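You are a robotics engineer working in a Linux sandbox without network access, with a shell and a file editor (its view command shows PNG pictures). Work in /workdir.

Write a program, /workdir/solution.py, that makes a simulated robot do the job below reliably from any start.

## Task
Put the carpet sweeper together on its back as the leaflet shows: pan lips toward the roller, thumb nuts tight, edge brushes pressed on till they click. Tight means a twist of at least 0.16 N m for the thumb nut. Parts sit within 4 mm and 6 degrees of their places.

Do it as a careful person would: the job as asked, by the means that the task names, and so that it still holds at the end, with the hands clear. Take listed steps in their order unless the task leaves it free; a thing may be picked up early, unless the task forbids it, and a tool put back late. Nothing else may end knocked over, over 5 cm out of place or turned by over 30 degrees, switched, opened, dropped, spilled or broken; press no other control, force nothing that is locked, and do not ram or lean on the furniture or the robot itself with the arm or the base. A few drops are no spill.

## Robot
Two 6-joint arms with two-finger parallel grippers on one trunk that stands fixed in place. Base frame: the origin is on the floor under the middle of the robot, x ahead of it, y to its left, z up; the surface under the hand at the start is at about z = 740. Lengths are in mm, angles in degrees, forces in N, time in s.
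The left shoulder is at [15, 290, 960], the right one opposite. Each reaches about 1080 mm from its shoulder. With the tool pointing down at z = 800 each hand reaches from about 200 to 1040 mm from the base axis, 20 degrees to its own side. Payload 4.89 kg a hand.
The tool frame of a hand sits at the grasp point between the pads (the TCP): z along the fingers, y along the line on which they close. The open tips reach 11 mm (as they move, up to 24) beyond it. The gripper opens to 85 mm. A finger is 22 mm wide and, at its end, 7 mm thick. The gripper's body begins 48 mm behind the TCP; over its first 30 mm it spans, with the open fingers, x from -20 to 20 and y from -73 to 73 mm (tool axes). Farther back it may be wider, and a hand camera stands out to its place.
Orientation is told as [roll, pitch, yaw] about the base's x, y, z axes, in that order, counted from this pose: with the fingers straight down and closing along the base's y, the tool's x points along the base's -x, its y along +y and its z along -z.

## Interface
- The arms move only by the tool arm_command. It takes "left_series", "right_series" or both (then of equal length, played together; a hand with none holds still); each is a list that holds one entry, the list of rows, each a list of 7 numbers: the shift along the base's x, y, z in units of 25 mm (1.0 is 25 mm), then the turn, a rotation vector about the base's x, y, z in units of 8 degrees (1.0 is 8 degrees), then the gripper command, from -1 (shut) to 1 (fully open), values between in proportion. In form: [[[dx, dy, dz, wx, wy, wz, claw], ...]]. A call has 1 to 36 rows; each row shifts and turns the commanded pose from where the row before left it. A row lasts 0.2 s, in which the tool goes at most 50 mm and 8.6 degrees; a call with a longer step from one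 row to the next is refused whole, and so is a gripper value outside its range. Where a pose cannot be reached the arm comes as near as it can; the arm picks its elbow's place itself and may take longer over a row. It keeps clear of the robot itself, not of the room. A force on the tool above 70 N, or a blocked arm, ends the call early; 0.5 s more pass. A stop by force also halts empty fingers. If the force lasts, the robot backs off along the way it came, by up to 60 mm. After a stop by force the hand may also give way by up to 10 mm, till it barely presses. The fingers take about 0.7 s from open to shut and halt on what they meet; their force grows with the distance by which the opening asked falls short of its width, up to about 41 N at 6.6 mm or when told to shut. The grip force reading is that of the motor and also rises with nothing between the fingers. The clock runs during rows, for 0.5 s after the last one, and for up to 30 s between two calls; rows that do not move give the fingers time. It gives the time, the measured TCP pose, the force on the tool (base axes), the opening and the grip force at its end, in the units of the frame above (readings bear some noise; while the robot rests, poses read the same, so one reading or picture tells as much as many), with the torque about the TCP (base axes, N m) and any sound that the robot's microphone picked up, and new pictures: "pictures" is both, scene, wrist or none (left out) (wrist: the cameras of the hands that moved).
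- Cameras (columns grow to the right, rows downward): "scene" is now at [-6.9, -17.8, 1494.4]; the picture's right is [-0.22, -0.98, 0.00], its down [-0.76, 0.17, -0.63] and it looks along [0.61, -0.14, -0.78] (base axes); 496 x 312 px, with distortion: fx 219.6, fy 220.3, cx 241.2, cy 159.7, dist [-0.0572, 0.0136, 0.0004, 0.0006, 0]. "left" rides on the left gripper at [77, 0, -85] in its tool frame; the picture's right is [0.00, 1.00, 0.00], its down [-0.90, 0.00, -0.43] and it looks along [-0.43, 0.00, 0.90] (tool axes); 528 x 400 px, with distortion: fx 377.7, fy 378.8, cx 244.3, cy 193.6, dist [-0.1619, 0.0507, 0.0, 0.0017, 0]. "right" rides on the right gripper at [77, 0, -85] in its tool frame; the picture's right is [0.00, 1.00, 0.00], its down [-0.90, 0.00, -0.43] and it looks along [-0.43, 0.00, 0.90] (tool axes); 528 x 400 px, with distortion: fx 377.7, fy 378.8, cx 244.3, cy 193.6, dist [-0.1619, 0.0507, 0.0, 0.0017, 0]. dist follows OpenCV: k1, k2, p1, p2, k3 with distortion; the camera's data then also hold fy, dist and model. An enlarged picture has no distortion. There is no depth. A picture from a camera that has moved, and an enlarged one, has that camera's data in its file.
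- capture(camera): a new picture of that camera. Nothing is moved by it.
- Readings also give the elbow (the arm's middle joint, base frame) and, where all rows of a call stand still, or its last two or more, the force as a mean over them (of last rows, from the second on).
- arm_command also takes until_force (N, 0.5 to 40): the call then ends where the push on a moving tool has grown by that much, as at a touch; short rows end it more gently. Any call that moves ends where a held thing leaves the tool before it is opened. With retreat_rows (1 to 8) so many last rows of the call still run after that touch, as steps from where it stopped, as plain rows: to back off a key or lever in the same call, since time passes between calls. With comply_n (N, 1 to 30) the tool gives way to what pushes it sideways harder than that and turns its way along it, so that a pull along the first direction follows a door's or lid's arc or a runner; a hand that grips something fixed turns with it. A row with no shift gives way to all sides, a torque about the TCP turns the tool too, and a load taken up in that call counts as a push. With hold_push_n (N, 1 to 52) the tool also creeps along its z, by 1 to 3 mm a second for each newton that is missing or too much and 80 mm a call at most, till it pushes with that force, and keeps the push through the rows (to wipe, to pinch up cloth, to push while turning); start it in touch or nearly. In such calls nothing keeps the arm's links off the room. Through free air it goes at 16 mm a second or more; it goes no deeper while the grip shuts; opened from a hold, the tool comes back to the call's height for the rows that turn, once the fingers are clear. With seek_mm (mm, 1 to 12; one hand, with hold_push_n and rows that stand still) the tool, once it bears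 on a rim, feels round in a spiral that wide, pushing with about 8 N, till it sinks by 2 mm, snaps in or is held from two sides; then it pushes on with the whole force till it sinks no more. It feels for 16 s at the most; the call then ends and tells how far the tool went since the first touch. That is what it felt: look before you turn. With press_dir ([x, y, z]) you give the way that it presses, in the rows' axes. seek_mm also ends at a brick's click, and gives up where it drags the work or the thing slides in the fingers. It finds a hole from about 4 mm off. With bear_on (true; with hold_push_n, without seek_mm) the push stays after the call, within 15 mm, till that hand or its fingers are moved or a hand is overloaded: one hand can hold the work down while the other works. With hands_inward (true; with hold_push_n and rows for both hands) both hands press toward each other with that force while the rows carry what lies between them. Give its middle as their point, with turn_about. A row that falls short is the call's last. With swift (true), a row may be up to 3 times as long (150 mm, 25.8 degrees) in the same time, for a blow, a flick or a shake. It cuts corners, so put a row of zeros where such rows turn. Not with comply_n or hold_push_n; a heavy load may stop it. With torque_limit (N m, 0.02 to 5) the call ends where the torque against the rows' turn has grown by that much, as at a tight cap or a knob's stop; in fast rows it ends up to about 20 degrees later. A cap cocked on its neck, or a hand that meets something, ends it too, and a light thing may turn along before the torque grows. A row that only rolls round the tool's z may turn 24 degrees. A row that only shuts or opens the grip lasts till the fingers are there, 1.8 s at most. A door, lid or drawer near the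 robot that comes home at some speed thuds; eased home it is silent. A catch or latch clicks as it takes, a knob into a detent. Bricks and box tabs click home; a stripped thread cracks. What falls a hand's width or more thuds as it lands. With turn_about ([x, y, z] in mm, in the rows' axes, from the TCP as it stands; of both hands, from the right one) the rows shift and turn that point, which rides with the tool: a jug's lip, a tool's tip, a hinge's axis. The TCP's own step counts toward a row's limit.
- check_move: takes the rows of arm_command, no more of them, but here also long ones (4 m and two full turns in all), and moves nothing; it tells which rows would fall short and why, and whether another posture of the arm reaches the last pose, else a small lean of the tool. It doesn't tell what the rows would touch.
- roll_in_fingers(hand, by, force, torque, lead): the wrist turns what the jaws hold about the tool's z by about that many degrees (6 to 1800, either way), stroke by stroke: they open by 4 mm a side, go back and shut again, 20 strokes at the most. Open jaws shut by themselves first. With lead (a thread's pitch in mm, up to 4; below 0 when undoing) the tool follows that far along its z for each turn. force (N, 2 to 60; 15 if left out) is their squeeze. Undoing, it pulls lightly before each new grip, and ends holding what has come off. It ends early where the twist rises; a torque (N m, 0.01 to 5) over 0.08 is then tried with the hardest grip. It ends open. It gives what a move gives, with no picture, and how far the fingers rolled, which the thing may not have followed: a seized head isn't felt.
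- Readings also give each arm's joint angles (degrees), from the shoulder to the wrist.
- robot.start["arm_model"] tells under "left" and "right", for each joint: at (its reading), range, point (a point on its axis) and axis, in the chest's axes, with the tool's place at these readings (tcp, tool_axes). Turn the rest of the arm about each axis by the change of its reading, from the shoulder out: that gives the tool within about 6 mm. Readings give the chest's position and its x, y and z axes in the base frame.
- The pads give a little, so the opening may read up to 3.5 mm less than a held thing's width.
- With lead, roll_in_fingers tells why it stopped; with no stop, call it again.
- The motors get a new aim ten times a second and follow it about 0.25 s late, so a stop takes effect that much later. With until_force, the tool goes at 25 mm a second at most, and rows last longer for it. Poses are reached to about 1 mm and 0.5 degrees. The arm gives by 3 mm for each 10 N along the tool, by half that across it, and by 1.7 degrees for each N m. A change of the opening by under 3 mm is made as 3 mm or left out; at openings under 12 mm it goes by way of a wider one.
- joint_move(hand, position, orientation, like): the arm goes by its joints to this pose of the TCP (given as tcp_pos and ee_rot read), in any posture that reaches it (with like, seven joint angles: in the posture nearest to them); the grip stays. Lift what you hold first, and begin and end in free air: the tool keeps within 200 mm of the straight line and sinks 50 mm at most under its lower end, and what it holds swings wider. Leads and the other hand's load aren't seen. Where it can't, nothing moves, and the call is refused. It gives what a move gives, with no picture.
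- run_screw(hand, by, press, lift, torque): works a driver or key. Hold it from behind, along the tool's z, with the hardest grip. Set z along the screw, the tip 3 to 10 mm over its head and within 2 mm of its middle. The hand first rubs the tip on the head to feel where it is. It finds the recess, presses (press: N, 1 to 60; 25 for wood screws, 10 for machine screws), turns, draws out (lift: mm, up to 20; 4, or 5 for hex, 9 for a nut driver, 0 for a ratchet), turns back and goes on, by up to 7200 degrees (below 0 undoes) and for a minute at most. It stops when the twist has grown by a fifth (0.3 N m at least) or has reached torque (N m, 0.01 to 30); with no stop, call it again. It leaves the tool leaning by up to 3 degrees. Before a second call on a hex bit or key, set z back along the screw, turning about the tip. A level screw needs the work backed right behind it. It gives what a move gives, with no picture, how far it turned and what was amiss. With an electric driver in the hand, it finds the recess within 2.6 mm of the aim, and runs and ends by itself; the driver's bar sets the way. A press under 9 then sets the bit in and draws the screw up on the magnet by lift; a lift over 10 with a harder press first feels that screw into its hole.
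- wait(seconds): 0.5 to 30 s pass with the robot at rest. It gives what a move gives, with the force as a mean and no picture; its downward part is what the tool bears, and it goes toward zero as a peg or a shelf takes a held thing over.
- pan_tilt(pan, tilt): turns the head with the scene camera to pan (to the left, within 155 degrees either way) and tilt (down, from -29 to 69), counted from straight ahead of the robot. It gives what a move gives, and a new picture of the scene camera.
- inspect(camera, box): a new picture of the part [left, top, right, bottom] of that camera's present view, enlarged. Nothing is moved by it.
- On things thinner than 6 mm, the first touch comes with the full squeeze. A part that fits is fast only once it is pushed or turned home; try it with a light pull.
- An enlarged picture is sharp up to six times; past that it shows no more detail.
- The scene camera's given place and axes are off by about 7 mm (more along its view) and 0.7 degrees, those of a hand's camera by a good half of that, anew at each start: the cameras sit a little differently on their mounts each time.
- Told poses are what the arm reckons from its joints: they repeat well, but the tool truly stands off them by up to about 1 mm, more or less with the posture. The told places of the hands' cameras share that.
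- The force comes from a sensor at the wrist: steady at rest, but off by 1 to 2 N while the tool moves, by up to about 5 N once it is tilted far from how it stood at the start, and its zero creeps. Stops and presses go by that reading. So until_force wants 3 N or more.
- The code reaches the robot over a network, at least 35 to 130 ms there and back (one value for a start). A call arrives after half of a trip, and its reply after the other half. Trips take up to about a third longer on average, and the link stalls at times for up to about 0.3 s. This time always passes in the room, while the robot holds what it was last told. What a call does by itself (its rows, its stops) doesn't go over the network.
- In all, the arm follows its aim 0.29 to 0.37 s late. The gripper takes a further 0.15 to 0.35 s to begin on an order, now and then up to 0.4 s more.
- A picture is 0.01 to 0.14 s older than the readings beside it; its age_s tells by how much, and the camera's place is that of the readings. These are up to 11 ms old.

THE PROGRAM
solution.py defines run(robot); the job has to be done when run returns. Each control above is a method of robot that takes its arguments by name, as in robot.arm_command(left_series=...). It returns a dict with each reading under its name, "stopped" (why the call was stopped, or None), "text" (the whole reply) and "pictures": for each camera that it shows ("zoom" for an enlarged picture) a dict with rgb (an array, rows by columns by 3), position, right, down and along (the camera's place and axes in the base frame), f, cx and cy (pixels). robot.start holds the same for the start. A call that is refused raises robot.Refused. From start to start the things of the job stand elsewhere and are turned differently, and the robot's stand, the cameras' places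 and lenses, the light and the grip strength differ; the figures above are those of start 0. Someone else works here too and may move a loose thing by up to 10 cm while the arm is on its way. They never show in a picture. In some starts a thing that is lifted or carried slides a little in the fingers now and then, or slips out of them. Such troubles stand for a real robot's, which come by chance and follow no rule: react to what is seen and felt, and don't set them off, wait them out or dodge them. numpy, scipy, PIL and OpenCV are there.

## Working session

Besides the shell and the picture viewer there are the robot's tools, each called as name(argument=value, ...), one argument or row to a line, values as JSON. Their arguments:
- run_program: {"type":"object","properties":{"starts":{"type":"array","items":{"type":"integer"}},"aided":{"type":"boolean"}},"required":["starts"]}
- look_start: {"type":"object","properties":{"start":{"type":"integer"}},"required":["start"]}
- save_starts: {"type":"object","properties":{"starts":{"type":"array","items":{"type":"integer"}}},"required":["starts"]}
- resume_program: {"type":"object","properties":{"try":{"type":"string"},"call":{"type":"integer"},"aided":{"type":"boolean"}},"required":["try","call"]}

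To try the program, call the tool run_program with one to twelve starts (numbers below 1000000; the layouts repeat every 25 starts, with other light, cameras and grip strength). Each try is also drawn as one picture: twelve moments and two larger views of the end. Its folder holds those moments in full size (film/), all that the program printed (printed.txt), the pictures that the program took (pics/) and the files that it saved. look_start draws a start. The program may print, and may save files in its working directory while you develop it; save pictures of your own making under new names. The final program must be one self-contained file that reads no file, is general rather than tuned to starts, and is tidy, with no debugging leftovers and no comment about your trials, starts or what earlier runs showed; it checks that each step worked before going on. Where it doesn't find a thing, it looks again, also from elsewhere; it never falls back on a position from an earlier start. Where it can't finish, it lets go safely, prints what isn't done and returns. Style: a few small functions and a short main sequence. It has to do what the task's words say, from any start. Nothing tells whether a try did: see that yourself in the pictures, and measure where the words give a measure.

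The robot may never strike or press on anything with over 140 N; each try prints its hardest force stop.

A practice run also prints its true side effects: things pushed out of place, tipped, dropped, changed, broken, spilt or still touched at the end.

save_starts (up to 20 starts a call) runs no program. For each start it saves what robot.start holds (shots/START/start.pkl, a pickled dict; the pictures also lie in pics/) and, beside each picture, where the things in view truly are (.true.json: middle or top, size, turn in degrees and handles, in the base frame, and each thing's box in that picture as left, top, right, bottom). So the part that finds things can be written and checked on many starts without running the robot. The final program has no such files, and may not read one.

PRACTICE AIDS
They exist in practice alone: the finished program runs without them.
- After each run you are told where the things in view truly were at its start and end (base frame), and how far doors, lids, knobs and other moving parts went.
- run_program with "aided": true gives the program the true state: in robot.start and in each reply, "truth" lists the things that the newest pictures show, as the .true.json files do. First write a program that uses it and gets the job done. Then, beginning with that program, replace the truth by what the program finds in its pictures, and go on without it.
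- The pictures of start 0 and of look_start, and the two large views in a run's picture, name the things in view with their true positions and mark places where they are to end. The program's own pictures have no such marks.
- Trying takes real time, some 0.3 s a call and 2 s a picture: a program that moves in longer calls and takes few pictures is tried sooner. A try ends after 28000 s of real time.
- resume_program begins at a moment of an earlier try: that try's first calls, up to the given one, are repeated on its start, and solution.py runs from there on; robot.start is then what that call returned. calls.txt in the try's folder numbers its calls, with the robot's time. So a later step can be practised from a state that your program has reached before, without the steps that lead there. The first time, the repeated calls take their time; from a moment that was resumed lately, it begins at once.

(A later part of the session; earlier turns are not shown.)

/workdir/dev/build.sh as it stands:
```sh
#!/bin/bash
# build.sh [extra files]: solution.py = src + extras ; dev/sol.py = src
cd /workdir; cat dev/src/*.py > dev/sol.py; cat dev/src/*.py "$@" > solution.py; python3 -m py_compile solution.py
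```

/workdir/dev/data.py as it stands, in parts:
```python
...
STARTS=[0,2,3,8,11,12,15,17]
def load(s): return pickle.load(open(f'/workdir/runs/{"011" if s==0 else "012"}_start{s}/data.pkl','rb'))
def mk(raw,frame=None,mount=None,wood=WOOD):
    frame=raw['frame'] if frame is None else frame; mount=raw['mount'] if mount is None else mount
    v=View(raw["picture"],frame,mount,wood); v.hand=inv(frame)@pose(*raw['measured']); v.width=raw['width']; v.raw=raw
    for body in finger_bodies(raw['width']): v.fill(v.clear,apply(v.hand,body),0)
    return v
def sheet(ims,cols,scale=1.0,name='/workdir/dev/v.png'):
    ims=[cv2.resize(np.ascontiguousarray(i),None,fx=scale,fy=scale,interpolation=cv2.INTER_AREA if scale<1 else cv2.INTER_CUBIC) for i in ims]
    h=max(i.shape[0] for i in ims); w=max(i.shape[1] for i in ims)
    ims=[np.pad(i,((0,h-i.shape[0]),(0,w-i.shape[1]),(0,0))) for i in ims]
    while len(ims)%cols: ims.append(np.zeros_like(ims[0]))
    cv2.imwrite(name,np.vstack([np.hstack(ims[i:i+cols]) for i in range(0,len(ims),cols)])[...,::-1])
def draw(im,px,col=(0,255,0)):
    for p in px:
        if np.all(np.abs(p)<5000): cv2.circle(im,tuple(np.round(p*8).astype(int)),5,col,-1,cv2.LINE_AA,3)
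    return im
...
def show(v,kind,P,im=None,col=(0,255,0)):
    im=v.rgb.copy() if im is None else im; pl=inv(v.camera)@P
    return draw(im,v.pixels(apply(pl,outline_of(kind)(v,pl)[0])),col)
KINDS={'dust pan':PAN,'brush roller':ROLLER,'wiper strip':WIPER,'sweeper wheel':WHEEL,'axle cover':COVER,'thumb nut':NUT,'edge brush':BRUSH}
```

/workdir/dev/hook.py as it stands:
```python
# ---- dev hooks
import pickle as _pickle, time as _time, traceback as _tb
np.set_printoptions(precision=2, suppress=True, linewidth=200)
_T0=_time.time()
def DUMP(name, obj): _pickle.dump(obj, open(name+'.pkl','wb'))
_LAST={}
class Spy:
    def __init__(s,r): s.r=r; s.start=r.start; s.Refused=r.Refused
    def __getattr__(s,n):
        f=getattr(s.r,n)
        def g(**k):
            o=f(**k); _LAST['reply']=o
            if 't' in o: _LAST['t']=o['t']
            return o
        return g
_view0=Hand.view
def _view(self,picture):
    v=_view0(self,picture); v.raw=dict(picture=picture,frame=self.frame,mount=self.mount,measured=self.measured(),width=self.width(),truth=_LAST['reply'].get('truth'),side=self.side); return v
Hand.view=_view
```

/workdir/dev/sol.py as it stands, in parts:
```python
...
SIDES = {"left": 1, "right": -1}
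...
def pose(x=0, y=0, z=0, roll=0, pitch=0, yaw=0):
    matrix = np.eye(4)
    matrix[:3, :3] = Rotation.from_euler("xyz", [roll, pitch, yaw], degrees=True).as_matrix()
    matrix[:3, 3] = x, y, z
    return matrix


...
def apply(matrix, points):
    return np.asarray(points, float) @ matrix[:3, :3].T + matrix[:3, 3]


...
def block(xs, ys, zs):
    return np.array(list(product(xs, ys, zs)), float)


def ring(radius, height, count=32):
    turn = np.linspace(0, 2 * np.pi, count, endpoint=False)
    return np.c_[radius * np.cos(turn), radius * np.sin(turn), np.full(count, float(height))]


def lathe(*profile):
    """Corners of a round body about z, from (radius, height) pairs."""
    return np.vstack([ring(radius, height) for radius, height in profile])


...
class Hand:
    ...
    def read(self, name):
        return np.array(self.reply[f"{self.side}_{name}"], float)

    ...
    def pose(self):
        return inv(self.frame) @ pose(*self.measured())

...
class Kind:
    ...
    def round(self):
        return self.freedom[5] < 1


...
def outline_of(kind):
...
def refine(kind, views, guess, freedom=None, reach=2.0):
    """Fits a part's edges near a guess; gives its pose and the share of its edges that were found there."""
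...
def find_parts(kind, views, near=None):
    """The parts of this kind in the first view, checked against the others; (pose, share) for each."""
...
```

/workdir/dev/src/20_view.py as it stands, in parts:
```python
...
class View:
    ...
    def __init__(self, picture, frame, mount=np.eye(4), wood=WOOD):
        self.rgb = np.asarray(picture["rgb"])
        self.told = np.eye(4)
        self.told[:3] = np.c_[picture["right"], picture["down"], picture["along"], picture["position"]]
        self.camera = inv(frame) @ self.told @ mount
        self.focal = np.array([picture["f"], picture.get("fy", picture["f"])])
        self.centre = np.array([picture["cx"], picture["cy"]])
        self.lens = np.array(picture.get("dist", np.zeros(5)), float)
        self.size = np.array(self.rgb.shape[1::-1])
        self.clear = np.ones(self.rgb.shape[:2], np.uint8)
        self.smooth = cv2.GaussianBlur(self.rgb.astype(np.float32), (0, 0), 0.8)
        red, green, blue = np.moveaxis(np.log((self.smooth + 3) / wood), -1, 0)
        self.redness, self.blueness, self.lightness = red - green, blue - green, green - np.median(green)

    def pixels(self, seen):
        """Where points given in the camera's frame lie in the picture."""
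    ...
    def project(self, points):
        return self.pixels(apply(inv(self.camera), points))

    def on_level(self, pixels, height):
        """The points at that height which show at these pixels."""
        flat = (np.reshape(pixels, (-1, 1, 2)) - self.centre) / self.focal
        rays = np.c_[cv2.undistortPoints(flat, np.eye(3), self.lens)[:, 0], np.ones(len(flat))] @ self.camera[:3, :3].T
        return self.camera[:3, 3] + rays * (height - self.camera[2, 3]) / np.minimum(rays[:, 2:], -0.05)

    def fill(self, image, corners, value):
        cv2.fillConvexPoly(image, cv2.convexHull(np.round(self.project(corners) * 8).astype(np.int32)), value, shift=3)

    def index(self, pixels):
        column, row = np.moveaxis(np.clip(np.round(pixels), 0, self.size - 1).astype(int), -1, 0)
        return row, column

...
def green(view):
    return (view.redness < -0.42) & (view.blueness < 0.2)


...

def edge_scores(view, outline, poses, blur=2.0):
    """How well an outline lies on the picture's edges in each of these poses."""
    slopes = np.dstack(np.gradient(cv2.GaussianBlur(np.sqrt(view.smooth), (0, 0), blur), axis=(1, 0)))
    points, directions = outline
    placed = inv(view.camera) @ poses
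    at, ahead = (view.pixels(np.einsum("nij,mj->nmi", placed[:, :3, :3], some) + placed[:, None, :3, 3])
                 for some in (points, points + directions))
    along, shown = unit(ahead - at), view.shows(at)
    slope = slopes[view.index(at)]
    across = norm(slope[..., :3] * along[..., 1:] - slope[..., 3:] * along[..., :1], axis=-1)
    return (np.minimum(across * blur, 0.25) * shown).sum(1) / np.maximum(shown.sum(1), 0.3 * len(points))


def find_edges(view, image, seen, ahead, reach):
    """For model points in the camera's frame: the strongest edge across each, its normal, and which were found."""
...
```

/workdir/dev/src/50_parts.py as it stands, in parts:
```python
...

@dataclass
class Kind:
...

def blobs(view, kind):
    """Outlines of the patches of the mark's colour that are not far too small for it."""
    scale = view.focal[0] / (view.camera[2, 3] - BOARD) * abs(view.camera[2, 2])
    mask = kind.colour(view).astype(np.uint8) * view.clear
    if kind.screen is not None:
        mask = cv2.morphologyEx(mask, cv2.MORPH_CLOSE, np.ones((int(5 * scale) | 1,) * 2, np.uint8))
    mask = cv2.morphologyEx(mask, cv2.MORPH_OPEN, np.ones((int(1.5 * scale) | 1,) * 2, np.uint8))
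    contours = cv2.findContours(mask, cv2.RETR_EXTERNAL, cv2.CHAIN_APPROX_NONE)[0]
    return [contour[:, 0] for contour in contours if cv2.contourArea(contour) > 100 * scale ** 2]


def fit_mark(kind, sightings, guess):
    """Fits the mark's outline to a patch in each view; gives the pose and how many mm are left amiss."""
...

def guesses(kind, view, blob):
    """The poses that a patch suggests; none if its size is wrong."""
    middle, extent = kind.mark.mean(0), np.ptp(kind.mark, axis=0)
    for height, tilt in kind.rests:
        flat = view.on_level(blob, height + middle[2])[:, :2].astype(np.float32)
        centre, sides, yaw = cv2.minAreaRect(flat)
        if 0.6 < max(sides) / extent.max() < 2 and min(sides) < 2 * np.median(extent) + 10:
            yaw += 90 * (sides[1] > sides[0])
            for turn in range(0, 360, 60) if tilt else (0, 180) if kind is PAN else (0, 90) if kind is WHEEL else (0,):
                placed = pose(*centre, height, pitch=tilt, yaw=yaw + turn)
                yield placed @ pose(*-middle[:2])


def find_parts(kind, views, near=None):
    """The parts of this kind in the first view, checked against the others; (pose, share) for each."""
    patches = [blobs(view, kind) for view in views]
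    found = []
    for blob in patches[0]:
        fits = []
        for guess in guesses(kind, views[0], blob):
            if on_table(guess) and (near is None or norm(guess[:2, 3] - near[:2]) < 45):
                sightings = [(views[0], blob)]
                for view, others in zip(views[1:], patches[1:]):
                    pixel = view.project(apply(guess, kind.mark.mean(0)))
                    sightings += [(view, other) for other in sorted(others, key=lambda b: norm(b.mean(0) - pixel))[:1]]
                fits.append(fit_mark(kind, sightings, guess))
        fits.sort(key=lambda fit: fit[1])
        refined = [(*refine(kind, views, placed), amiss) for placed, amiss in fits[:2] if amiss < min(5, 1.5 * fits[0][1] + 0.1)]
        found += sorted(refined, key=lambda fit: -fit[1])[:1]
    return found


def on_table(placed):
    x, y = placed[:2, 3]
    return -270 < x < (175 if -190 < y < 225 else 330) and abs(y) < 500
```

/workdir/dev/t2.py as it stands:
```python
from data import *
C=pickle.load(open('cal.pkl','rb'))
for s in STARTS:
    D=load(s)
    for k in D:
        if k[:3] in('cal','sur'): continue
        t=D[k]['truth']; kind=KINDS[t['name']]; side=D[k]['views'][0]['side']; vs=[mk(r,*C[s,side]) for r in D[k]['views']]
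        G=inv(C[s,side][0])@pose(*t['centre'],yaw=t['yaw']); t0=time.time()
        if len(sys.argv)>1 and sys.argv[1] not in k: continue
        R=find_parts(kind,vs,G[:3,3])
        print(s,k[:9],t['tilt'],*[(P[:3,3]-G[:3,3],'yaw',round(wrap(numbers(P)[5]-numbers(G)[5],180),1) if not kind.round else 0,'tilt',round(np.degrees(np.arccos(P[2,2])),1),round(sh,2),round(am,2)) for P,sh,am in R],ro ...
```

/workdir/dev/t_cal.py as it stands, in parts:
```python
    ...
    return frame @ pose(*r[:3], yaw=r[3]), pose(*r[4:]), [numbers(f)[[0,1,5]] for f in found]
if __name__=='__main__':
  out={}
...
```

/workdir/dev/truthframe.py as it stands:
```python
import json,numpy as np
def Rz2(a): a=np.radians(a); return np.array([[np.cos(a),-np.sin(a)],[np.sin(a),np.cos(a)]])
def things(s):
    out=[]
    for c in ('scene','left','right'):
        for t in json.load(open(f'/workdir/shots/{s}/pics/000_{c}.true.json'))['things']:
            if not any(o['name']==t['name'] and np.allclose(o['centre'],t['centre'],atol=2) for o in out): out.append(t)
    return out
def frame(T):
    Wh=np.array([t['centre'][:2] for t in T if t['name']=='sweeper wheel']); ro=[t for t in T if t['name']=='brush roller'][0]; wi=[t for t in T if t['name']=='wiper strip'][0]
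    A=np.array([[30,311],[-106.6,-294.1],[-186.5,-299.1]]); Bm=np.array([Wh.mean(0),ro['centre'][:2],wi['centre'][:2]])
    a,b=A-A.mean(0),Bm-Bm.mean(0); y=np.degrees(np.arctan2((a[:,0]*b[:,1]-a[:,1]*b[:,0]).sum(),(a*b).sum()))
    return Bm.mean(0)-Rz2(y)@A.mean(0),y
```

View /workdir/dev/v.png

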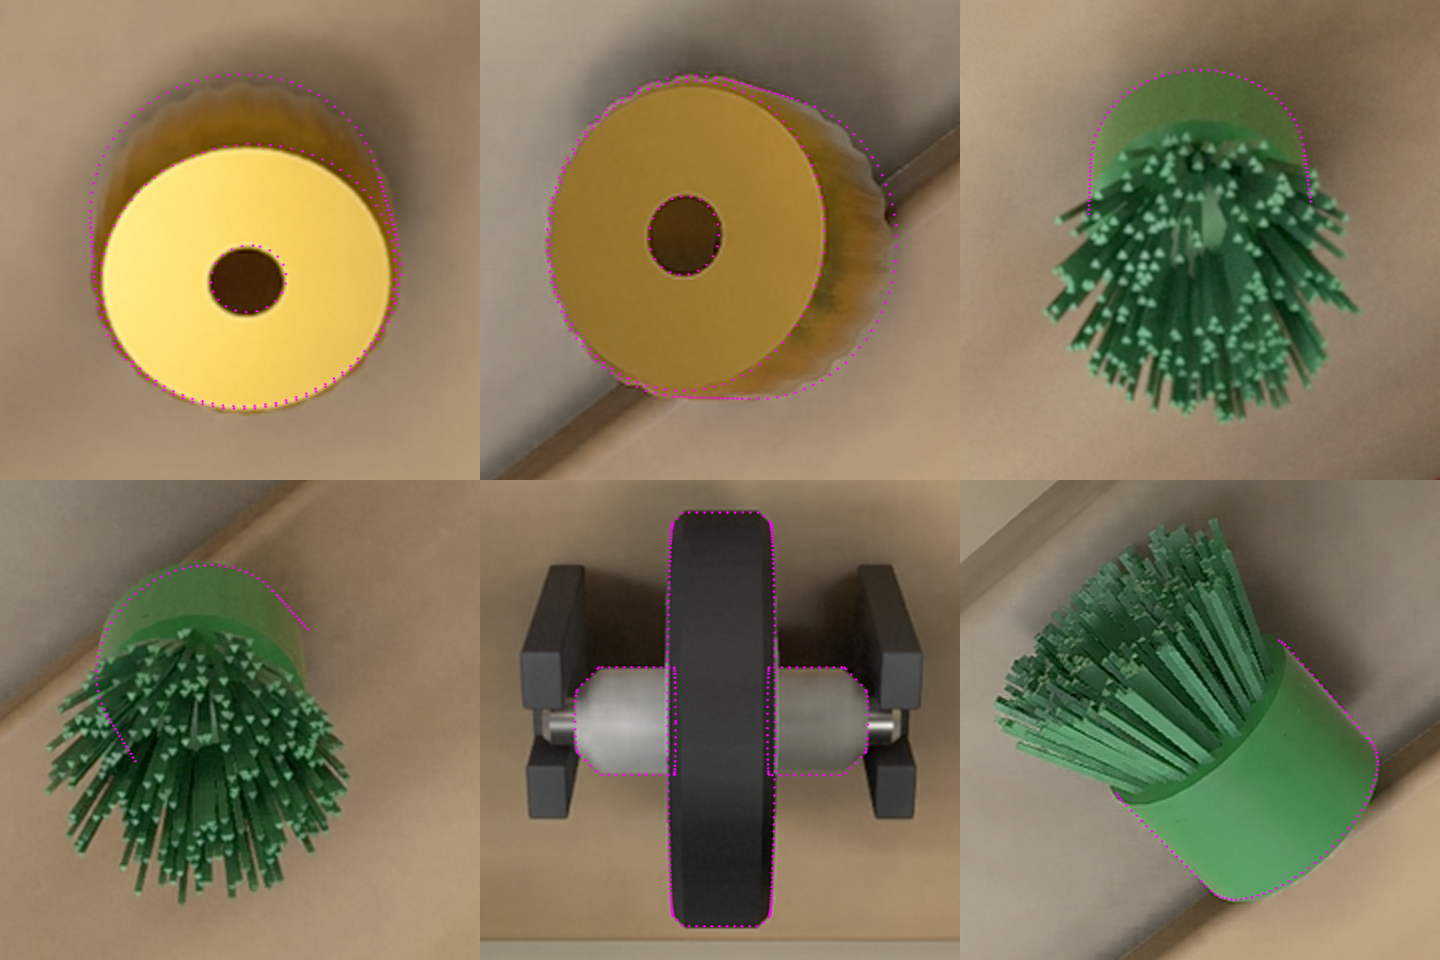

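```bash
cd /workdir/dev; sed -i 's/return (view.redness < -0.42) & (view.blueness < 0.2)/return (view.redness < -0.27) \& (view.blueness < 0.1)/' src/20_view.py; ./build.sh dev/hook.py dev/collect.py; cat > dims.py <<'E'
from data import *
import sol
C=pickle.load(open('cal.pkl','rb'))
def cases(name):
    out=[]
    for s in STARTS:
        D=load(s)
        for k in D:
            if k.startswith(name):
                t=D[k]['truth']; kind=KINDS[t['name']]; side=D[k]['views'][0]['side']; vs=[mk(r,*C[s,side]) for r in D[k]['views']]
                G=inv(C[s,side][0])@pose(*t['centre'],yaw=t['yaw']); P=min(find_parts(kind,vs,G[:3,3]),key=lambda f:norm(f[0][:3,3]-G[:3,3]))[0]
                out.append([vs,P,G,t])
    return kind,out
def offsets(kind,cs,bodies):
    """mean outward offset (mm) of the found edges for each body, and strength"""
    import dataclasses
    for b in bodies:
        k=dataclasses.replace(kind,bodies=[b]); o=[]; n=0
        for vs,P,G,t in cs:
            for v in vs:
                pl=inv(v.camera)@P; p,d=outline_of(k)(v,pl); sc=v.focal[0]/norm(pl[:3,3])
                if not len(p): continue
                e,nr,f,vis=find_edges(v,np.sqrt(v.smooth),apply(pl,p),apply(pl,p+.2*d),max(2,.8*sc)); at=v.pixels(apply(pl,p)); c=v.pixels(apply(pl,b)).mean(0)
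                o+=list((((e-at)*nr).sum(1)*np.sign(((at-c)*nr).sum(1))/sc)[f]); n+=vis.sum()
        print('   body',np.ptp(b,axis=0),'found',round(len(o)/n,2),'quartiles',np.percentile(o,[25,50,75]))
def report(kind,cs):
    E=[]
    for c in cs:
        c[1],sh=refine(kind,c[0],c[1],reach=1.5); P,G,t=c[1:]; E.append(np.r_[P[:3,3]-G[:3,3],np.degrees(np.arccos(P[2,2]))-(t['tilt'] if t['tilt']!=11 else 0),sh])
    print(kind.name,'mean',np.mean(E,0),'std',np.std(E,0)); offsets(kind,cs,kind.bodies)
if __name__=='__main__':
    kind,cs=cases('thumb'); cs=[c for c in cs if c[3]['tilt']<80]
    for rt,rh,rs,h in ((11,2.8,11.4,5),(10.8,2.8,11.4,5),(10.6,2.75,11.3,5)):
        kind.bodies=[ring(rt,6),ring(rh,6)]; report(kind,cs); offsets(kind,cs,[lathe((rs,-h),(rs,h))])
    for n in ('edge','sweeper','brush','dust','axle','wiper'): report(*cases(n))
E
python3 dims.py
```

```text
thumb nut mean [0.32 0.1  0.23 5.27 0.58] std [0.53 0.46 1.25 1.2  0.05]
   body [22. 22.  0.] found 0.85 quartiles [-0.26 -0.07  0.03]
   body [5.6 5.6 0. ] found 0.88 quartiles [-0.1  -0.    0.08]
   body [22.8 22.8 10. ] found 0.66 quartiles [-0.33 -0.09  0.11]
thumb nut mean [0.23 0.11 0.36 2.97 0.69] std [0.43 0.43 1.17 0.99 0.09]
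   body [21.6 21.6  0. ] found 0.9 quartiles [-0.15 -0.05  0.03]
   body [5.6 5.6 0. ] found 0.91 quartiles [-0.13 -0.04  0.05]
   body [22.8 22.8 10. ] found 0.69 quartiles [-0.34 -0.14  0.01]
thumb nut mean [0.19 0.12 0.36 0.42 0.78] std [0.45 0.43 1.11 1.34 0.12]
   body [21.2 21.2  0. ] found 0.92 quartiles [-0.06  0.    0.07]
   body [5.5 5.5 0. ] found 0.92 quartiles [-0.09 -0.01  0.04]
   body [22.6 22.6 10. ] found 0.69 quartiles [-0.37 -0.15  0.07]
edge brush mean [ 0.33 -0.03  0.36  4.22  0.77] std [0.56 0.88 1.48 5.33 0.13]
   body [22. 22. 14.] found 0.88 quartiles [-0.05 -0.    0.04]
wheel mean [ 0.82 -0.08 -1.49  0.4   0.65] std [0.74 0.55 1.79 0.57 0.09]
   body [52. 12. 52.] found 0.92 quartiles [-0.05 -0.01  0.04]
   body [13.6 12.2 13.6] found 0.8 quartiles [-0.32 -0.06  0.02]
   body [13.6 12.2 13.6] found 0.77 quartiles [-0.22 -0.07 -0.  ]
brush roller mean [ 0.36  0.13 -3.3   0.97  0.49] std [0.82 2.56 2.13 0.49 0.08]
   body [156.  18.  18.] found 0.35 quartiles [-0.3   0.02  0.29]
   body [12. 17. 17.] found 0.63 quartiles [-0.15 -0.02  0.06]
   body [12. 17. 17.] found 0.54 quartiles [-0.25 -0.06  0.05]
dust pan mean [-0.03 -0.16  0.76  0.6   0.8 ] std [0.74 0.79 0.92 0.37 0.03]
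   body [151.   10.7   0. ] found 0.83 quartiles [-0.12 -0.03  0.03]
   body [157.4  55.4   0. ] found 0.79 quartiles [-0.03  0.06  0.23]
axle cover mean [ 0.11 -0.4   0.39  0.28  0.75] std [0.54 0.26 0.81 0.12 0.04]
   body [186.   44.7   3. ] found 0.75 quartiles [-0.05  0.01  0.09]
   body [53.2 17.   0. ] found 0.72 quartiles [-0.1   0.02  0.22]
   body [53.2 17.   0. ] found 0.79 quartiles [-0.05  0.06  0.22]
   body [6.8 6.8 0. ] found 0.8 quartiles [-0.2  -0.06  0.01]
   body [6.8 6.8 0. ] found 0.74 quartiles [-0.23 -0.05  0.01]
wiper strip mean [ 0.11 -0.18  5.33  2.38  0.88] std [0.54 3.05 3.19 1.94 0.03]
   body [120.   3.   0.] found 0.89 quartiles [-0.02  0.01  0.03]
```

```bash
cd /workdir; cat dev/arm0.py | head -70; tail -60 runs/009_start3/solution.py; grep -i -m12 "stop" runs/009_start3/printed.txt | cut -c1-260
```

```text
import numpy as np, cv2, pickle, time
from scipy.spatial.transform import Rotation as Rot
np.set_printoptions(suppress=True)
R0=np.diag([-1.,1.,-1.])
def eul(e): return Rot.from_euler('xyz',e,degrees=True).as_matrix()
def tip(w): return np.sqrt(57.5**2-(37-(85-w)/2)**2)-33
class Arm:
    def __init__(s,robot,side):
        s.robot,s.side,s.r=robot,side,robot.start; s.w=s.r[side+'_grip_width']; s.sync()
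    def get(s,k): return np.array(s.r[f'{s.side}_{k}'],float)
    def sync(s): s.p,s.e=s.get('tcp_pos'),s.get('ee_rot')
    def path(s,pts,step=45,**kw):
        rows=[]
        for p,e in pts:
            p=np.array(p,float); e=s.e if e is None else np.array(e,float)
            n=int(max(1,np.ceil(np.linalg.norm(p-s.p)/step),np.ceil(np.linalg.norm(e-s.e)/8)))
            for i in range(n):
                a,b=s.e+(e-s.e)*i/n,s.e+(e-s.e)*(i+1)/n
                rows.append([float(v) for v in (*(p-s.p)/n/25,*Rot.from_matrix(eul(b)@eul(a).T).as_rotvec(degrees=True)/8,np.clip(s.w/42.5-1,-1,1))])
            s.p,s.e=p,e
        while rows:
            s.r=s.robot.arm_command(**{s.side+'_series':[rows[:36]]},**kw); rows=rows[36:]
            if s.r['stopped']: s.sync(); break
        return s.r
    def go(s,p,e=None,**kw): return s.path([(p,e)],**kw)
    def exact(s,p,e):
        s.go(p,e)
        for i in range(3):
            d=p-s.get('tcp_pos'); de=np.array(e)-s.get('ee_rot')
            if np.linalg.norm(d[:2])<.3 and abs(de[2])<.15: break
            s.path([(s.p+d+[0,0,3],s.e+de),(s.p+d,s.e+de)])
    def grip(s,w): s.w=w; s.go(s.p); s.log('grip %s'%w)
    def log(s,tag): 
        extra=[l for l in s.r['text'].split('\n') if not l.startswith(('left_','right_','chest','head','t:','left joints','right joints'))]
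        print(tag,'t',s.r['t'],s.get('tcp_pos'),s.get('ee_rot'),'F',s.get('wrist_force'),'T',s.get('wrist_torque'),'w',s.get('grip_width'),s.get('gripper_force'),[e.split('; the commanded pose')[0].replace('the force on the tool changed by as much as was asked','touch')[:400] for e in extra])
    def shot(s,name,box=None):
        r=s.robot.inspect(camera=s.side,box=box) if box else s.robot.capture(camera=s.side)
        pic=r['pictures']['zoom' if box else s.side]; pic['tcp']=s.get('tcp_pos'); pic['rot']=s.get('ee_rot'); pic['w']=s.get('grip_width'); pic['truth']=r.get('truth')
        pickle.dump(pic,open(name+'.pkl','wb')); cv2.imwrite(name+'.png',pic['rgb'][...,::-1])
        return r
O=np.array([589.15,163.07,793.04]); Y=12.37
def W(x,y,z): return O+eul([0,0,Y])@np.array([x,y,z],float)
def truth(r,name):
    for t in r.get('truth') or []:
        if t['name']==name: print('   ',name,np.round((np.array(t['centre'])-O)@eul([0,0,Y]),1),t['yaw']-Y,t['tilt'])
UP=np.array([0,0,1.])
def pickplace(a,name,src,yaw,width,dst,yaw2,opening,release,f=6):
    """src,dst: finger tip places"""
    e=[0,0,Y+yaw]; e2=[0,0,Y+yaw2]; z=tip(width)*UP
    s,d=W(*src)+z,W(*dst)+z
    a.w=opening
    a.path([([*a.p[:2],900],None),([*s[:2],900],e)]); a.exact(s+45*UP,e); a.shot(name+'_pre')
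    a.go(a.p-45*UP,step=5,until_force=8); a.log(name+' down')
    a.grip(0)
    a.go(a.p+60*UP,step=15); a.log('lift'); a.shot(name+'_hand')
    a.path([([*a.p[:2],900],None),([*d[:2],900],e2)]); a.exact(d+50*UP,e2); a.shot(name+'_over'); a.log('over')
    a.go(a.p-54*UP,step=4,until_force=f); a.log('seat want %.1f'%d[2])
    a.grip(release)
    a.go([*a.p[:2],900],step=20); a.log('up'); truth(a.shot(name+'_post'),TR[name[:3]])
TR=dict(pan='dust pan',rol='brush roller',wip='wiper strip',whe='sweeper wheel',cov='axle cover',nut='thumb nut',bru='edge brush')
    def exact(s,p,e):
        s.go(p,e)
        for i in range(3):
            d=p-s.get('tcp_pos'); de=np.array(e)-s.get('ee_rot')
            if np.linalg.norm(d[:2])<.3 and abs(de[2])<.15: break
            s.path([(s.p+d+[0,0,3],s.e+de),(s.p+d,s.e+de)])
    def grip(s,w): s.w=w; s.go(s.p); s.log('grip %s'%w)
    def log(s,tag): 
        extra=[l for l in s.r['text'].split('\n') if not l.startswith(('left_','right_','chest','head','t:','left joints','right joints'))]
        print(tag,'t',s.r['t'],s.get('tcp_pos'),s.get('ee_rot'),'F',s.get('wrist_force'),'T',s.get('wrist_torque'),'w',s.get('grip_width'),s.get('gripper_force'),[e.split('; the commanded pose')[0].replace('the force on the tool changed by as much as was asked','touch')[:400] for e in extra])
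    def shot(s,name,box=None):
        r=s.robot.inspect(camera=s.side,box=box) if box else s.robot.capture(camera=s.side)
        pic=r['pictures']['zoom' if box else s.side]; pic['tcp']=s.get('tcp_pos'); pic['rot']=s.get('ee_rot'); pic['w']=s.get('grip_width'); pic['truth']=r.get('truth')
        pickle.dump(pic,open(name+'.pkl','wb')); cv2.imwrite(name+'.png',pic['rgb'][...,::-1])
        return r
O=np.array([589.15,163.07,793.04]); Y=12.37
def W(x,y,z): return O+eul([0,0,Y])@np.array([x,y,z],float)
def truth(r,name):
    for t in r.get('truth') or []:
        if t['name']==name: print('   ',name,np.round((np.array(t['centre'])-O)@eul([0,0,Y]),1),t['yaw']-Y,t['tilt'])
UP=np.array([0,0,1.])
def pickplace(a,name,src,yaw,width,dst,yaw2,opening,release,f=6):
    """src,dst: finger tip places"""
    e=[0,0,Y+yaw]; e2=[0,0,Y+yaw2]; z=tip(width)*UP
    s,d=W(*src)+z,W(*dst)+z
    a.w=opening
    a.path([([*a.p[:2],900],None),([*s[:2],900],e)]); a.exact(s+45*UP,e); a.shot(name+'_pre')
    a.go(a.p-45*UP,step=5,until_force=8); a.log(name+' down')
    a.grip(0)
    a.go(a.p+60*UP,step=15); a.log('lift'); a.shot(name+'_hand')
    a.path([([*a.p[:2],900],None),([*d[:2],900],e2)]); a.exact(d+50*UP,e2); a.shot(name+'_over'); a.log('over')
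    a.go(a.p-54*UP,step=4,until_force=f); a.log('seat want %.1f'%d[2])
    a.grip(release)
    a.go([*a.p[:2],900],step=20); a.log('up'); truth(a.shot(name+'_post'),TR[name[:3]])
TR=dict(pan='dust pan',rol='brush roller',wip='wiper strip',whe='sweeper wheel',cov='axle cover',nut='thumb nut',bru='edge brush')
def run(robot):
    L,R=Arm(robot,'left'),Arm(robot,'right')
    L.go([350,560,1000])
    pickplace(R,'pan1',(-15.5,-298.7,-20),-90,56,(61.2,0,-17),-90,80,64)
    pickplace(R,'pan2',(76.5,-299.4,-20),-90,56,(-60.6,0,-17),90,80,64)
    pickplace(R,'roller',(-106.6,-294.1,-21),-90,50,(0,0,-4),-90,66,55)
    pickplace(R,'wiper',(-186.5,-299.1,-22),-90,3,(95.2,0,-4),-90,25,14)
    R.go([400,-350,1000],[0,0,0])
    for i,(s,d) in enumerate([((72.5,361),(36,-103)),((72.5,261),(-36,-103)),((-12.5,361),(36,103)),((-12.5,261),(-36,103))]):
        pickplace(L,f'wheel{i}',(*s,-3),0,13,(*d,0),0,28,22)
    pickplace(L,'cover0',(-103,311,-38),90,45,(0,-103,0),0,60,52)
    pickplace(L,'cover1',(-183,311,-38),90,45,(0,103,0),0,60,52)
    a=L; e=[0,0,Y]
    for i,(src,dst) in enumerate([([435,277],(-84,103)),([564,369],(84,103))]):
        s=np.array([*src,751.5+tip(23)]); a.w=40
        a.path([([*a.p[:2],900],None),([*s[:2],900],e)]); a.exact(s+45*UP,e); a.shot(f'nut{i}_pre')
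        a.go(a.p-45*UP,step=5,until_force=8); a.grip(0); a.go(a.p+60*UP,step=15); a.shot(f'nut{i}_hand',[164,200,324,320])
        d=W(*dst,12.3+2.5+tip(23))
        a.path([([*a.p[:2],900],None),([*d[:2],900],e)]); a.exact(d+12*UP,e); a.shot(f'nut{i}_over',[164,200,324,320])
        a.go(a.p-22*UP,step=3,until_force=4); a.log('nut touch want %.1f'%d[2])
        for k in range(5):
            a.r=robot.roll_in_fingers(hand='left',by=1800,force=15,torque=.25,lead=.8); a.sync(); a.log('roll'); print(list(a.r.keys())[20:])
            truth(a.shot(f'nut{i}_roll{k}',[164,200,324,320]),'thumb nut')
            if 'twist' in a.r['text'] or 'torque' in str(a.r['stopped']): break
        a.w=40; a.go(a.p+60*UP)
seat want 796.0 t 22.6 [649.  176.7 796.6] [  0.   -0.1 -77.7] F [0.1 0.3 0.8] T [-0.09  0.    0.01] w 56.1 49.2 ['stopped in row 14 (right hand): touch']
seat want 796.0 t 53.5 [530.2 150.2 796.7] [ -0.1   0.4 102.6] F [-0.1 -0.5  1.4] T [ 0.04  0.02 -0.04] w 56.1 49.7 ['stopped in row 14 (right hand): touch']
seat want 810.1 t 83.5 [589.3 163.6 808.5] [  0.   -0.2 -77.7] F [0.  0.  1.1] T [-0.04  0.04 -0.01] w 49.6 49.2 ['stopped in row 14 (right hand): touch']
seat want 813.4 t 108.2 [682.4 183.8 830.2] [ -0.3   0.  -77.7] F [ 0.2  0.5 -0.7] T [-0.01  0.03  0.01] w 2.7 44.3 ['stopped in row 11 (right hand): touch']
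seat want 817.5 t 137.0 [646.5  70.  816.9] [ 0.1  0.1 12.4] F [-0.3 -0.2  1. ] T [ 0.02 -0.05  0.02] w 12.0 50.1 ['stopped in row 14 (left hand): touch']
seat want 817.5 t 160.6 [576.3  54.8 816.8] [-0.2  0.  12.4] F [ 0.  -0.5  0. ] T [0.08 0.   0.01] w 12.0 50.1 ['stopped in row 14 (left hand): touch']
seat want 817.5 t 187.2 [602.6 272.  817.2] [ 0.   0.  12.4] F [-0.3 -0.5  1. ] T [ 0.07 -0.06  0.01] w 12.0 49.8 ['stopped in row 14 (left hand): touch']
seat want 817.5 t 206.8 [532.1 256.2 817.7] [ 0.   0.  12.4] F [-0.1 -0.7  0.2] T [ 0.1  -0.02 -0.01] w 12.0 50.1 ['stopped in row 14 (left hand): touch']
seat want 815.0 t 235.6 [611.3  62.9 823.9] [-0.1 -0.2 12.3] F [-0.4 -0.1  0.2] T [ 0.02 -0.05  0.01] w 44.7 49.1 ['stopped in row 13 (left hand): touch']
seat want 815.0 t 258.5 [567.8 263.4 823.9] [-0.2  0.  12.4] F [-0.5 -0.2  0.7] T [-0.04 -0.08  0.01] w 44.7 49.4 ['stopped in row 13 (left hand): touch']
nut touch want 832.0 t 281.7 [484.8 246.1 827.7] [-0.3  0.  12.4] F [-0.6 -0.7  1.2] T [ 0.14 -0.09  0.  ] w 21.6 50.1 ['stopped in row 8 (left hand): touch']
roll t 441.6 [485.4 246.1 824.2] [ 0.8  0.3 -1.3] F [-1.1  0.1 -0.1] T [-0.01 -0.15  0.  ] w 32.3 0.1 ['fingers rolled: 182.0', 'strokes: 4', 'stopped: the twist at the wrist rose to the torque asked for']
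```

```bash
cd /workdir/dev
python3 - <<'E'
p='src/50_parts.py'; s=open(p).read()
a=s.index('@dataclass'); b=s.index('def blobs')
s=s[:a]+'''@dataclass(eq=False)
class Kind:
    """A kind of part. Its own frame has its middle as the origin, and the jaws close on it along y."""
    name: str
    size: tuple             # half of its length, width and height, with the holder that it comes in
    colour: callable        # picks out the mark in a picture
    mark: np.ndarray        # corners of the convex body by which it is found
    bodies: list            # convex bodies whose outlines show as edges
    rests: list             # (height of its middle, tilt) for each way in which it may lie
    freedom: tuple          # how far it may be from such a rest, in the six numbers of a pose
    seats: list
    grip_point: tuple
    width: float            # between the pads
    clearance: float        # by how much the jaws open to let go
    entry: float            # this far over its seat it may first meet the shell
    engaged: float          # this far over its seat it is safely in
    screen: np.ndarray = None   # corners of bristles, which hide the bodies' edges

    @property
    def round(self):
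        return self.freedom[5] < 1

    def solid(self, placed):
        """Points that fill the room which it takes up."""
        return apply(placed, block(*(np.linspace(-half, half, int(half / 3) + 2) for half in self.size)))


def rod(axis, *profile):
    return np.roll(lathe(*profile), axis + 1, 1)


def plate(x, y, z):
    return block((-x, x), (-y, y), np.atleast_1d(z))


LIP = block((-75.5, 75.5), (17.3, 28), (20.2,))
PAN = Kind(
    "dust pan", (79, 28, 20), black, LIP, [LIP, plate(78.7, 27.7, 19.7)],
    rests=[(-25, 0)], freedom=(20, 20, 5, 6, 6, 10), seats=[pose(61.2, 0, -20, yaw=90), pose(-61.2, 0, -20, yaw=-90)],
    grip_point=(0, 0, 8), width=56, clearance=8, entry=40, engaged=3)
CORE = rod(0, (9, -78), (9, 78))
ROLLER = Kind(
    "brush roller", (112, 25, 25), yellow, CORE,
    [CORE, *(rod(0, (8.4, 97.3 * end), (8.4, 109.2 * end)) for end in (1, -1))],
    rests=[(-13, 0)], freedom=(20, 20, 5, 0.01, 3, 10), seats=[pose(0, 0, -10, yaw=90)],
    grip_point=(0, 0, 0), width=50, clearance=4, entry=22, engaged=11, screen=rod(0, (25, -62), (25, 62)))
WIPER = Kind(
    "wiper strip", (64, 9, 16), yellow, plate(60, 1.5, (-2, 16)), [plate(60, 1.5, 16)],
    rests=[(-26, 0)], freedom=(20, 20, 3, 3, 2, 10), seats=[pose(95.2, 0, -2, yaw=90)],
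    grip_point=(0, 0, 8), width=3, clearance=11, entry=18, engaged=3)
WHEEL = Kind(
    "wheel", (26, 26, 28), black, rod(1, (25.5, -6), (25.5, 6)),
    [rod(1, (24.6, -6), (25.8, -4.8), (25.8, 4.8), (24.6, 6)),
     *(rod(1, (6.7, 6 * end), (6.7, 15.4 * end), (4, 18.1 * end)) for end in (1, -1))],
    rests=[(-13, 0)], freedom=(20, 20, 4, 4, 0.01, 10), seats=[pose(x, y, -10) for y in (-103, 103) for x in (36, -36)],
    grip_point=(0, 0, 14), width=12, clearance=9, entry=19, engaged=4)
PLATE = plate(93, 22.35, (-1.5, 1.5))
COVER = Kind(
    "axle cover", (93, 30, 6), blue, PLATE,
    [PLATE, *(plate(x, y, 1.5) + [middle * end, 0, 0] for middle, x, y in ((35.9, 26.6, 8.5), (84, 3.4, 3.4)) for end in (1, -1))],
    rests=[(-33, 0)], freedom=(20, 20, 6, 4, 4, 10), seats=[pose(0, y, 1.5) for y in (-103, 103)],
    grip_point=(-42, 0, -1), width=44.7, clearance=7, entry=13, engaged=7)
NUT = Kind(
    "thumb nut", (11.5, 11.5, 6), yellow, lathe((10.6, -6), (11.3, -5), (11.3, 5), (10.6, 6)), [ring(10.6, 6), ring(2.75, 6)],
    rests=[(-40, 0), (-42, 35), (-41, 90)], freedom=(20, 20, 8, 15, 15, 0.01),
    seats=[pose(x, y, 9) for y in (-103, 103) for x in (84, -84)],
    grip_point=(0, 0, 0.5), width=22.5, clearance=9, entry=10, engaged=7)
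BRUSH = Kind(
    "edge brush", (13, 13, 14), green, lathe((11, -14), (11, 0), (14.3, 13.5)), [lathe((11, -14), (11, 0))],
    rests=[(-32, 0), (-41, 81)], freedom=(20, 20, 8, 15, 15, 0.01),
    seats=[pose(x, y, 1.5, yaw=90) for x in (44, -44) for y in (-148, 148)],
    grip_point=(0, 0, -7), width=22, clearance=14, entry=12, engaged=9, screen=lathe((10, 0), (16, 14)))
LEAFLET = (PAN, ROLLER, WIPER, WHEEL, COVER, NUT, BRUSH)


'''+s[b:]
open(p,'w').write(s)
E
./build.sh dev/hook.py dev/collect.py; cat > t3.py <<'E'
from data import *
C=pickle.load(open('cal.pkl','rb'))
R={}
for s in STARTS:
    D=load(s); T=truthframe.things(s); t0=time.time()
    for side in SIDES:
        for r in D['sur_'+side]:
            v=mk(r,*C[s,side]); F=C[s,side][0]
            for name,kind in KINDS.items():
                tp=np.array([apply(inv(F),t['centre']) for t in T if t['name']==name])
                for P,sh,am in find_parts(kind,[v]):
                    d=norm(tp[:,:2]-P[:2,3],axis=1).min()
                    R.setdefault(name,[]).append((d,sh,am,s,*P[:2,3]))
    print(s,round(time.time()-t0,1),end='; ')
for n,a in R.items():
    a=np.array(a); g=a[a[:,0]<12]; print('\n',n,'good',len(g),'err',np.percentile(g[:,0],[50,100]),'share',np.percentile(g[:,1],[0,10,50]),'amiss',np.percentile(g[:,2],[50,90,100]))
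    b=a[a[:,0]>=12]; print('  bad',len(b),[tuple(np.round(x[[1,2]],2).tolist()+np.round(x[3:]).astype(int).tolist()) for x in b[np.argsort(b[:,2])][:7]])
E
python3 t3.py
```

```text
0 3.8; 2 3.6; 3 4.3; 8 4.2; 11 3.2; 12 4.6; 15 3.8; 17 3.0; 
 sweeper wheel good 16 err [ 6.36 11.44] share [0.38 0.44 0.55] amiss [1.71 2.21 2.49]
  bad 63 [(0.42, 0.74, 3, -92, -340), (0.24, 1.06, 17, 178, -71), (0.31, 1.72, 12, -4, 371), (0.39, 1.75, 15, 89, 370), (0.38, 1.76, 8, 154, -292), (0.48, 1.79, 2, 116, 379), (0.56, 1.81, 3, 18, 268)]

 axle cover good 23 err [1.16 2.35] share [0.7  0.73 0.81] amiss [0.47 0.67 0.72]
  bad 1 [(0.04, 2.37, 8, -92, -497)]

 thumb nut good 44 err [1.75 8.9 ] share [0.15 0.45 0.66] amiss [0.36 0.47 0.69]
  bad 9 [(0.7, 1.05, 0, -57, 113), (0.7, 1.15, 15, -63, 107), (0.8, 1.19, 12, -28, 133), (0.75, 1.23, 2, -60, 99), (0.55, 1.24, 12, -63, 98), (0.35, 1.36, 2, -43, 139), (0.55, 1.48, 8, -54, 97)]

 edge brush good 11 err [ 5.35 11.97] share [0.05 0.25 0.4 ] amiss [0.46 0.67 0.75]
  bad 34 [(0.7, 0.27, 12, -252, -31), (0.4, 0.36, 17, -243, 7), (0.55, 0.39, 17, -242, 10), (0.5, 0.4, 3, -242, -269), (0.35, 0.44, 8, -218, 66), (0.45, 0.5, 12, -218, 41), (0.6, 0.5, 3, -125, 14)]

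 dust pan good 19 err [ 3.04 11.4 ] share [0.65 0.68 0.77] amiss [0.54 1.02 1.12]
  bad 24 [(0.62, 0.63, 17, 131, -270), (0.4, 0.75, 8, -122, -413), (0.54, 0.78, 15, -127, -446), (0.65, 0.82, 15, 194, -303), (0.55, 0.84, 2, -99, -413), (0.2, 0.85, 3, -151, -292), (0.66, 0.89, 11, -128, -444)]

 brush roller good 12 err [2.02 5.7 ] share [0.3  0.38 0.5 ] amiss [1.14 1.52 1.86]
  bad 7 [(0.21, 2.99, 0, -173, -315), (0.16, 3.09, 8, -166, -320), (0.16, 3.11, 12, -175, -315), (0.19, 3.14, 15, -173, -315), (0.28, 3.17, 3, -180, -316), (0.18, 3.32, 2, -176, -313), (0.38, 4.58, 11, -176, -311)]

 wiper strip good 8 err [1.64 3.32] share [0.4  0.43 0.46] amiss [0.4  0.53 0.56]
  bad 0 []
```

```bash
cd /workdir/dev; python3 - <<'E'
p='src/50_parts.py'; s=open(p).read()
a=s.index('def guesses'); 
s=s[:a]+'''def guesses(kind, view, blob):
    """The poses that a patch suggests; none if its size or its place is wrong."""
    middle, extent = kind.mark.mean(0), np.ptp(kind.mark, axis=0)
    for height, tilt in kind.rests:
        centre, sides, yaw = cv2.minAreaRect(view.on_level(blob, height + middle[2])[:, :2].astype(np.float32))
        if on_table(centre) and 0.7 < max(sides) / extent.max() < 2 and min(sides) < 2 * np.median(extent) + 10:
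            yaw += 90 * (sides[1] > sides[0])
            for turn in range(0, 360, 60) if tilt else (0, 180) if kind is PAN else (0,):
                yield pose(*centre, height, pitch=tilt, yaw=yaw + turn) @ pose(*-middle[:2])


def on_table(place):
    return -270 < place[0] < (160 if -190 < place[1] < 225 else 330) and abs(place[1]) < 500


def search_edges(kind, views, guess):
    """The pose near a guess, at any heading, in which the part's outline meets the most edges."""
    shifts = np.array([pose(x, y) for x, y in product(np.arange(-15, 16, 2.5), repeat=2)])
    poses = np.array([shifts @ guess @ pose(yaw=yaw) for yaw in range(0, 180, 9)])
    scores = sum(np.array([edge_scores(view, [part[::3] for part in outline_of(kind)(view, inv(view.camera) @ some[84])], some)
                           for some in poses]) for view in views)
    return poses.reshape(-1, 4, 4)[scores.argmax()]


def match_patch(kind, views, patches, blob, starts):
    """The few best fits of the part's mark to a patch in the first view and to its fellows in the others."""
    if kind is WHEEL:
        return [(search_edges(kind, views, start),0) for start in starts[:1]]
    fits = []
    for start in starts:
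        sightings = [(views[0], blob)]
        for view, others in zip(views[1:], patches[1:]):
            pixel = view.project(apply(start, kind.mark.mean(0)))
            sightings += [(view, other) for other in sorted(others, key=lambda b: norm(b.mean(0) - pixel))[:1]]
        fits.append(fit_mark(kind, sightings, start))
    fits.sort(key=lambda fit: fit[1])
    return [(placed,amiss) for placed, amiss in fits[:2] if amiss < min(5, 1.3 * fits[0][1] + 0.05)]


def coverage(kind, view, placed):
    """The part of the mark that shows in its colour."""
    area = np.zeros_like(view.clear)
    view.fill(area, apply(placed, kind.mark), 1)
    pixels = view.project(apply(placed, kind.mark))
    return (kind.colour(view) * view.clear * area).sum() / max(area.sum(), cv2.contourArea(cv2.convexHull(pixels.astype(np.float32))), 1)


def find_parts(kind, views, near=None):
    """The parts of this kind that the views show."""
    patches = [blobs(view, kind) for view in views]
    found = []
    for blob in patches[0]:
        starts = [start for start in guesses(kind, views[0], blob) if near is None or norm(start[:2, 3] - near[:2]) < 45]
        fits = [(*refine(kind, views, placed),am) for placed,am in match_patch(kind, views, patches, blob, starts)]
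        found += [(*f,coverage(kind,views[0],f[0])) for f in sorted(fits, key=lambda fit: -fit[1])[:1]]
    return found


'''
open(p,'w').write(s)
p='src/20_view.py'; s=open(p).read()
s=s.replace('''def edge_scores(view, outline, poses, blur=2.0):''','''def edge_scores(view, outline, poses):''')
s=s.replace('''    slopes = np.dstack(np.gradient(cv2.GaussianBlur(np.sqrt(view.smooth), (0, 0), blur), axis=(1, 0)))
''','').replace("slope = slopes[view.index(at)]","slope = view.slopes[view.index(at)]").replace("np.minimum(across * blur, 0.25)","np.minimum(across, 0.2)")
s=s.replace('''        red, green, blue = np.moveaxis''','''        self.slopes = np.dstack(np.gradient(cv2.GaussianBlur(np.sqrt(self.smooth), (0, 0), 2), axis=(1, 0)))
        red, green, blue = np.moveaxis''')
open(p,'w').write(s)
s=open('t3.py').read()
s=s.replace("for P,sh,am in","for P,sh,am,cv in").replace("(d,sh,am,s,","(d,sh,am,cv,s,").replace("x[[1,2]]","x[[1,2,3]]").replace("x[3:]","x[4:]").replace("[50,90,100]))","[50,90,100]),'cov',np.percentile(g[:,3],[0,10,50]))").replace("np.argsort(b[:,2])","np.argsort(-b[:,1]*b[:,3])")
s=s.replace("d=norm(tp[:,:2]-P[:2,3],axis=1).min()","d=norm(tp[:,:2]-P[:2,3],axis=1).min() if kind is not BRUSH else 0")
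open('t3.py','w').write(s)
E
./build.sh dev/hook.py dev/collect.py; python3 t3.py
```

```text
0 3.9; 2 3.5; 3 4.1; 8 4.5; 11 3.5; 12 4.7; 15 4.0; 17 3.1; 
 sweeper wheel good 42 err [ 3.32 11.82] share [0.17 0.22 0.46] amiss [0. 0. 0.] cov [0.07 0.27 0.52]
  bad 63 [(0.39, 0.0, 0.43, 17, 155, -151), (0.28, 0.0, 0.47, 12, -92, -333), (0.39, 0.0, 0.31, 0, -116, -305), (0.42, 0.0, 0.28, 15, -87, -460), (0.37, 0.0, 0.31, 17, -57, -453), (0.31, 0.0, 0.33, 0, -21, 349), (0.3, 0.0, 0.35, 2, -74, -454)]

 axle cover good 23 err [1.16 2.35] share [0.7  0.73 0.81] amiss [0.47 0.67 0.72] cov [0.36 0.37 0.76]
  bad 0 []

 thumb nut good 44 err [1.75 8.9 ] share [0.15 0.45 0.66] amiss [0.36 0.47 0.69] cov [0.23 0.74 0.89]
  bad 9 [(0.8, 1.19, 0.68, 12, -28, 133), (0.75, 1.23, 0.54, 2, -60, 99), (0.7, 1.15, 0.57, 15, -63, 107), (0.55, 1.24, 0.73, 12, -63, 98), (0.55, 1.48, 0.55, 8, -54, 97), (0.7, 1.05, 0.4, 0, -57, 113), (0.45, 1.66, 0.52, 3, -57, 87)]

 edge brush good 45 err [0. 0.] share [0.05 0.2  0.4 ] amiss [0.6  0.85 1.3 ] cov [0.27 0.82 0.85]
  bad 0 []

 dust pan good 17 err [ 2.45 10.89] share [0.65 0.67 0.79] amiss [0.52 0.9  1.  ] cov [0.59 0.59 0.79]
  bad 13 [(0.71, 1.21, 0.73, 11, -5, -301), (0.67, 0.91, 0.76, 8, 162, -286), (0.65, 0.82, 0.74, 15, 194, -303), (0.62, 0.63, 0.75, 17, 131, -270), (0.47, 1.43, 0.86, 15, -13, -279), (0.66, 0.89, 0.55, 11, -128, -444), (0.54, 0.78, 0.64, 15, -127, -446)]

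 brush roller good 12 err [2.02 5.7 ] share [0.3  0.38 0.5 ] amiss [1.14 1.52 1.86] cov [0.15 0.32 0.87]
  bad 7 [(0.38, 4.58, 0.38, 11, -176, -311), (0.28, 3.17, 0.42, 3, -180, -316), (0.19, 3.14, 0.45, 15, -173, -315), (0.21, 2.99, 0.38, 0, -173, -315), (0.18, 3.32, 0.39, 2, -176, -313), (0.16, 3.11, 0.4, 12, -175, -315), (0.16, 3.09, 0.39, 8, -166, -320)]

 wiper strip good 8 err [1.64 3.32] share [0.4  0.43 0.46] amiss [0.4  0.53 0.56] cov [0.8  0.8  0.83]
  bad 0 []
```

```bash
cd /workdir/dev; cat > t.py <<'E'
from data import *
C=pickle.load(open('cal.pkl','rb')); ims=[]
for s,side,i,kind in ((0,'left',0,WHEEL),(11,'left',1,WHEEL),(8,'right',0,PAN),(15,'right',0,PAN)):
    D=load(s); v=mk(D['sur_'+side][i],*C[s,side]); im=cv2.resize((255*(v.rgb/255.)**.7).astype(np.uint8),None,fx=2,fy=2,interpolation=cv2.INTER_CUBIC)
    for b in blobs(v,kind): cv2.polylines(im,[b*2],True,(0,255,255))
    for P,sh,am,cv in find_parts(kind,[v]):
        pl=inv(v.camera)@P; draw(im,v.pixels(apply(pl,outline_of(kind)(v,pl)[0]))*2+.5,(255,0,255)); cv2.putText(im,f'{sh:.2f} {cv:.2f}',tuple((v.project(P[:3,3])*2).astype(int)+[25,0]),0,.5,(0,0,255),2)
    ims.append(im[:620,100:900] if kind is WHEEL else im[150:770,100:900])
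sheet(ims,2,.9)
E
python3 t.py
```

```text
(no output)
```

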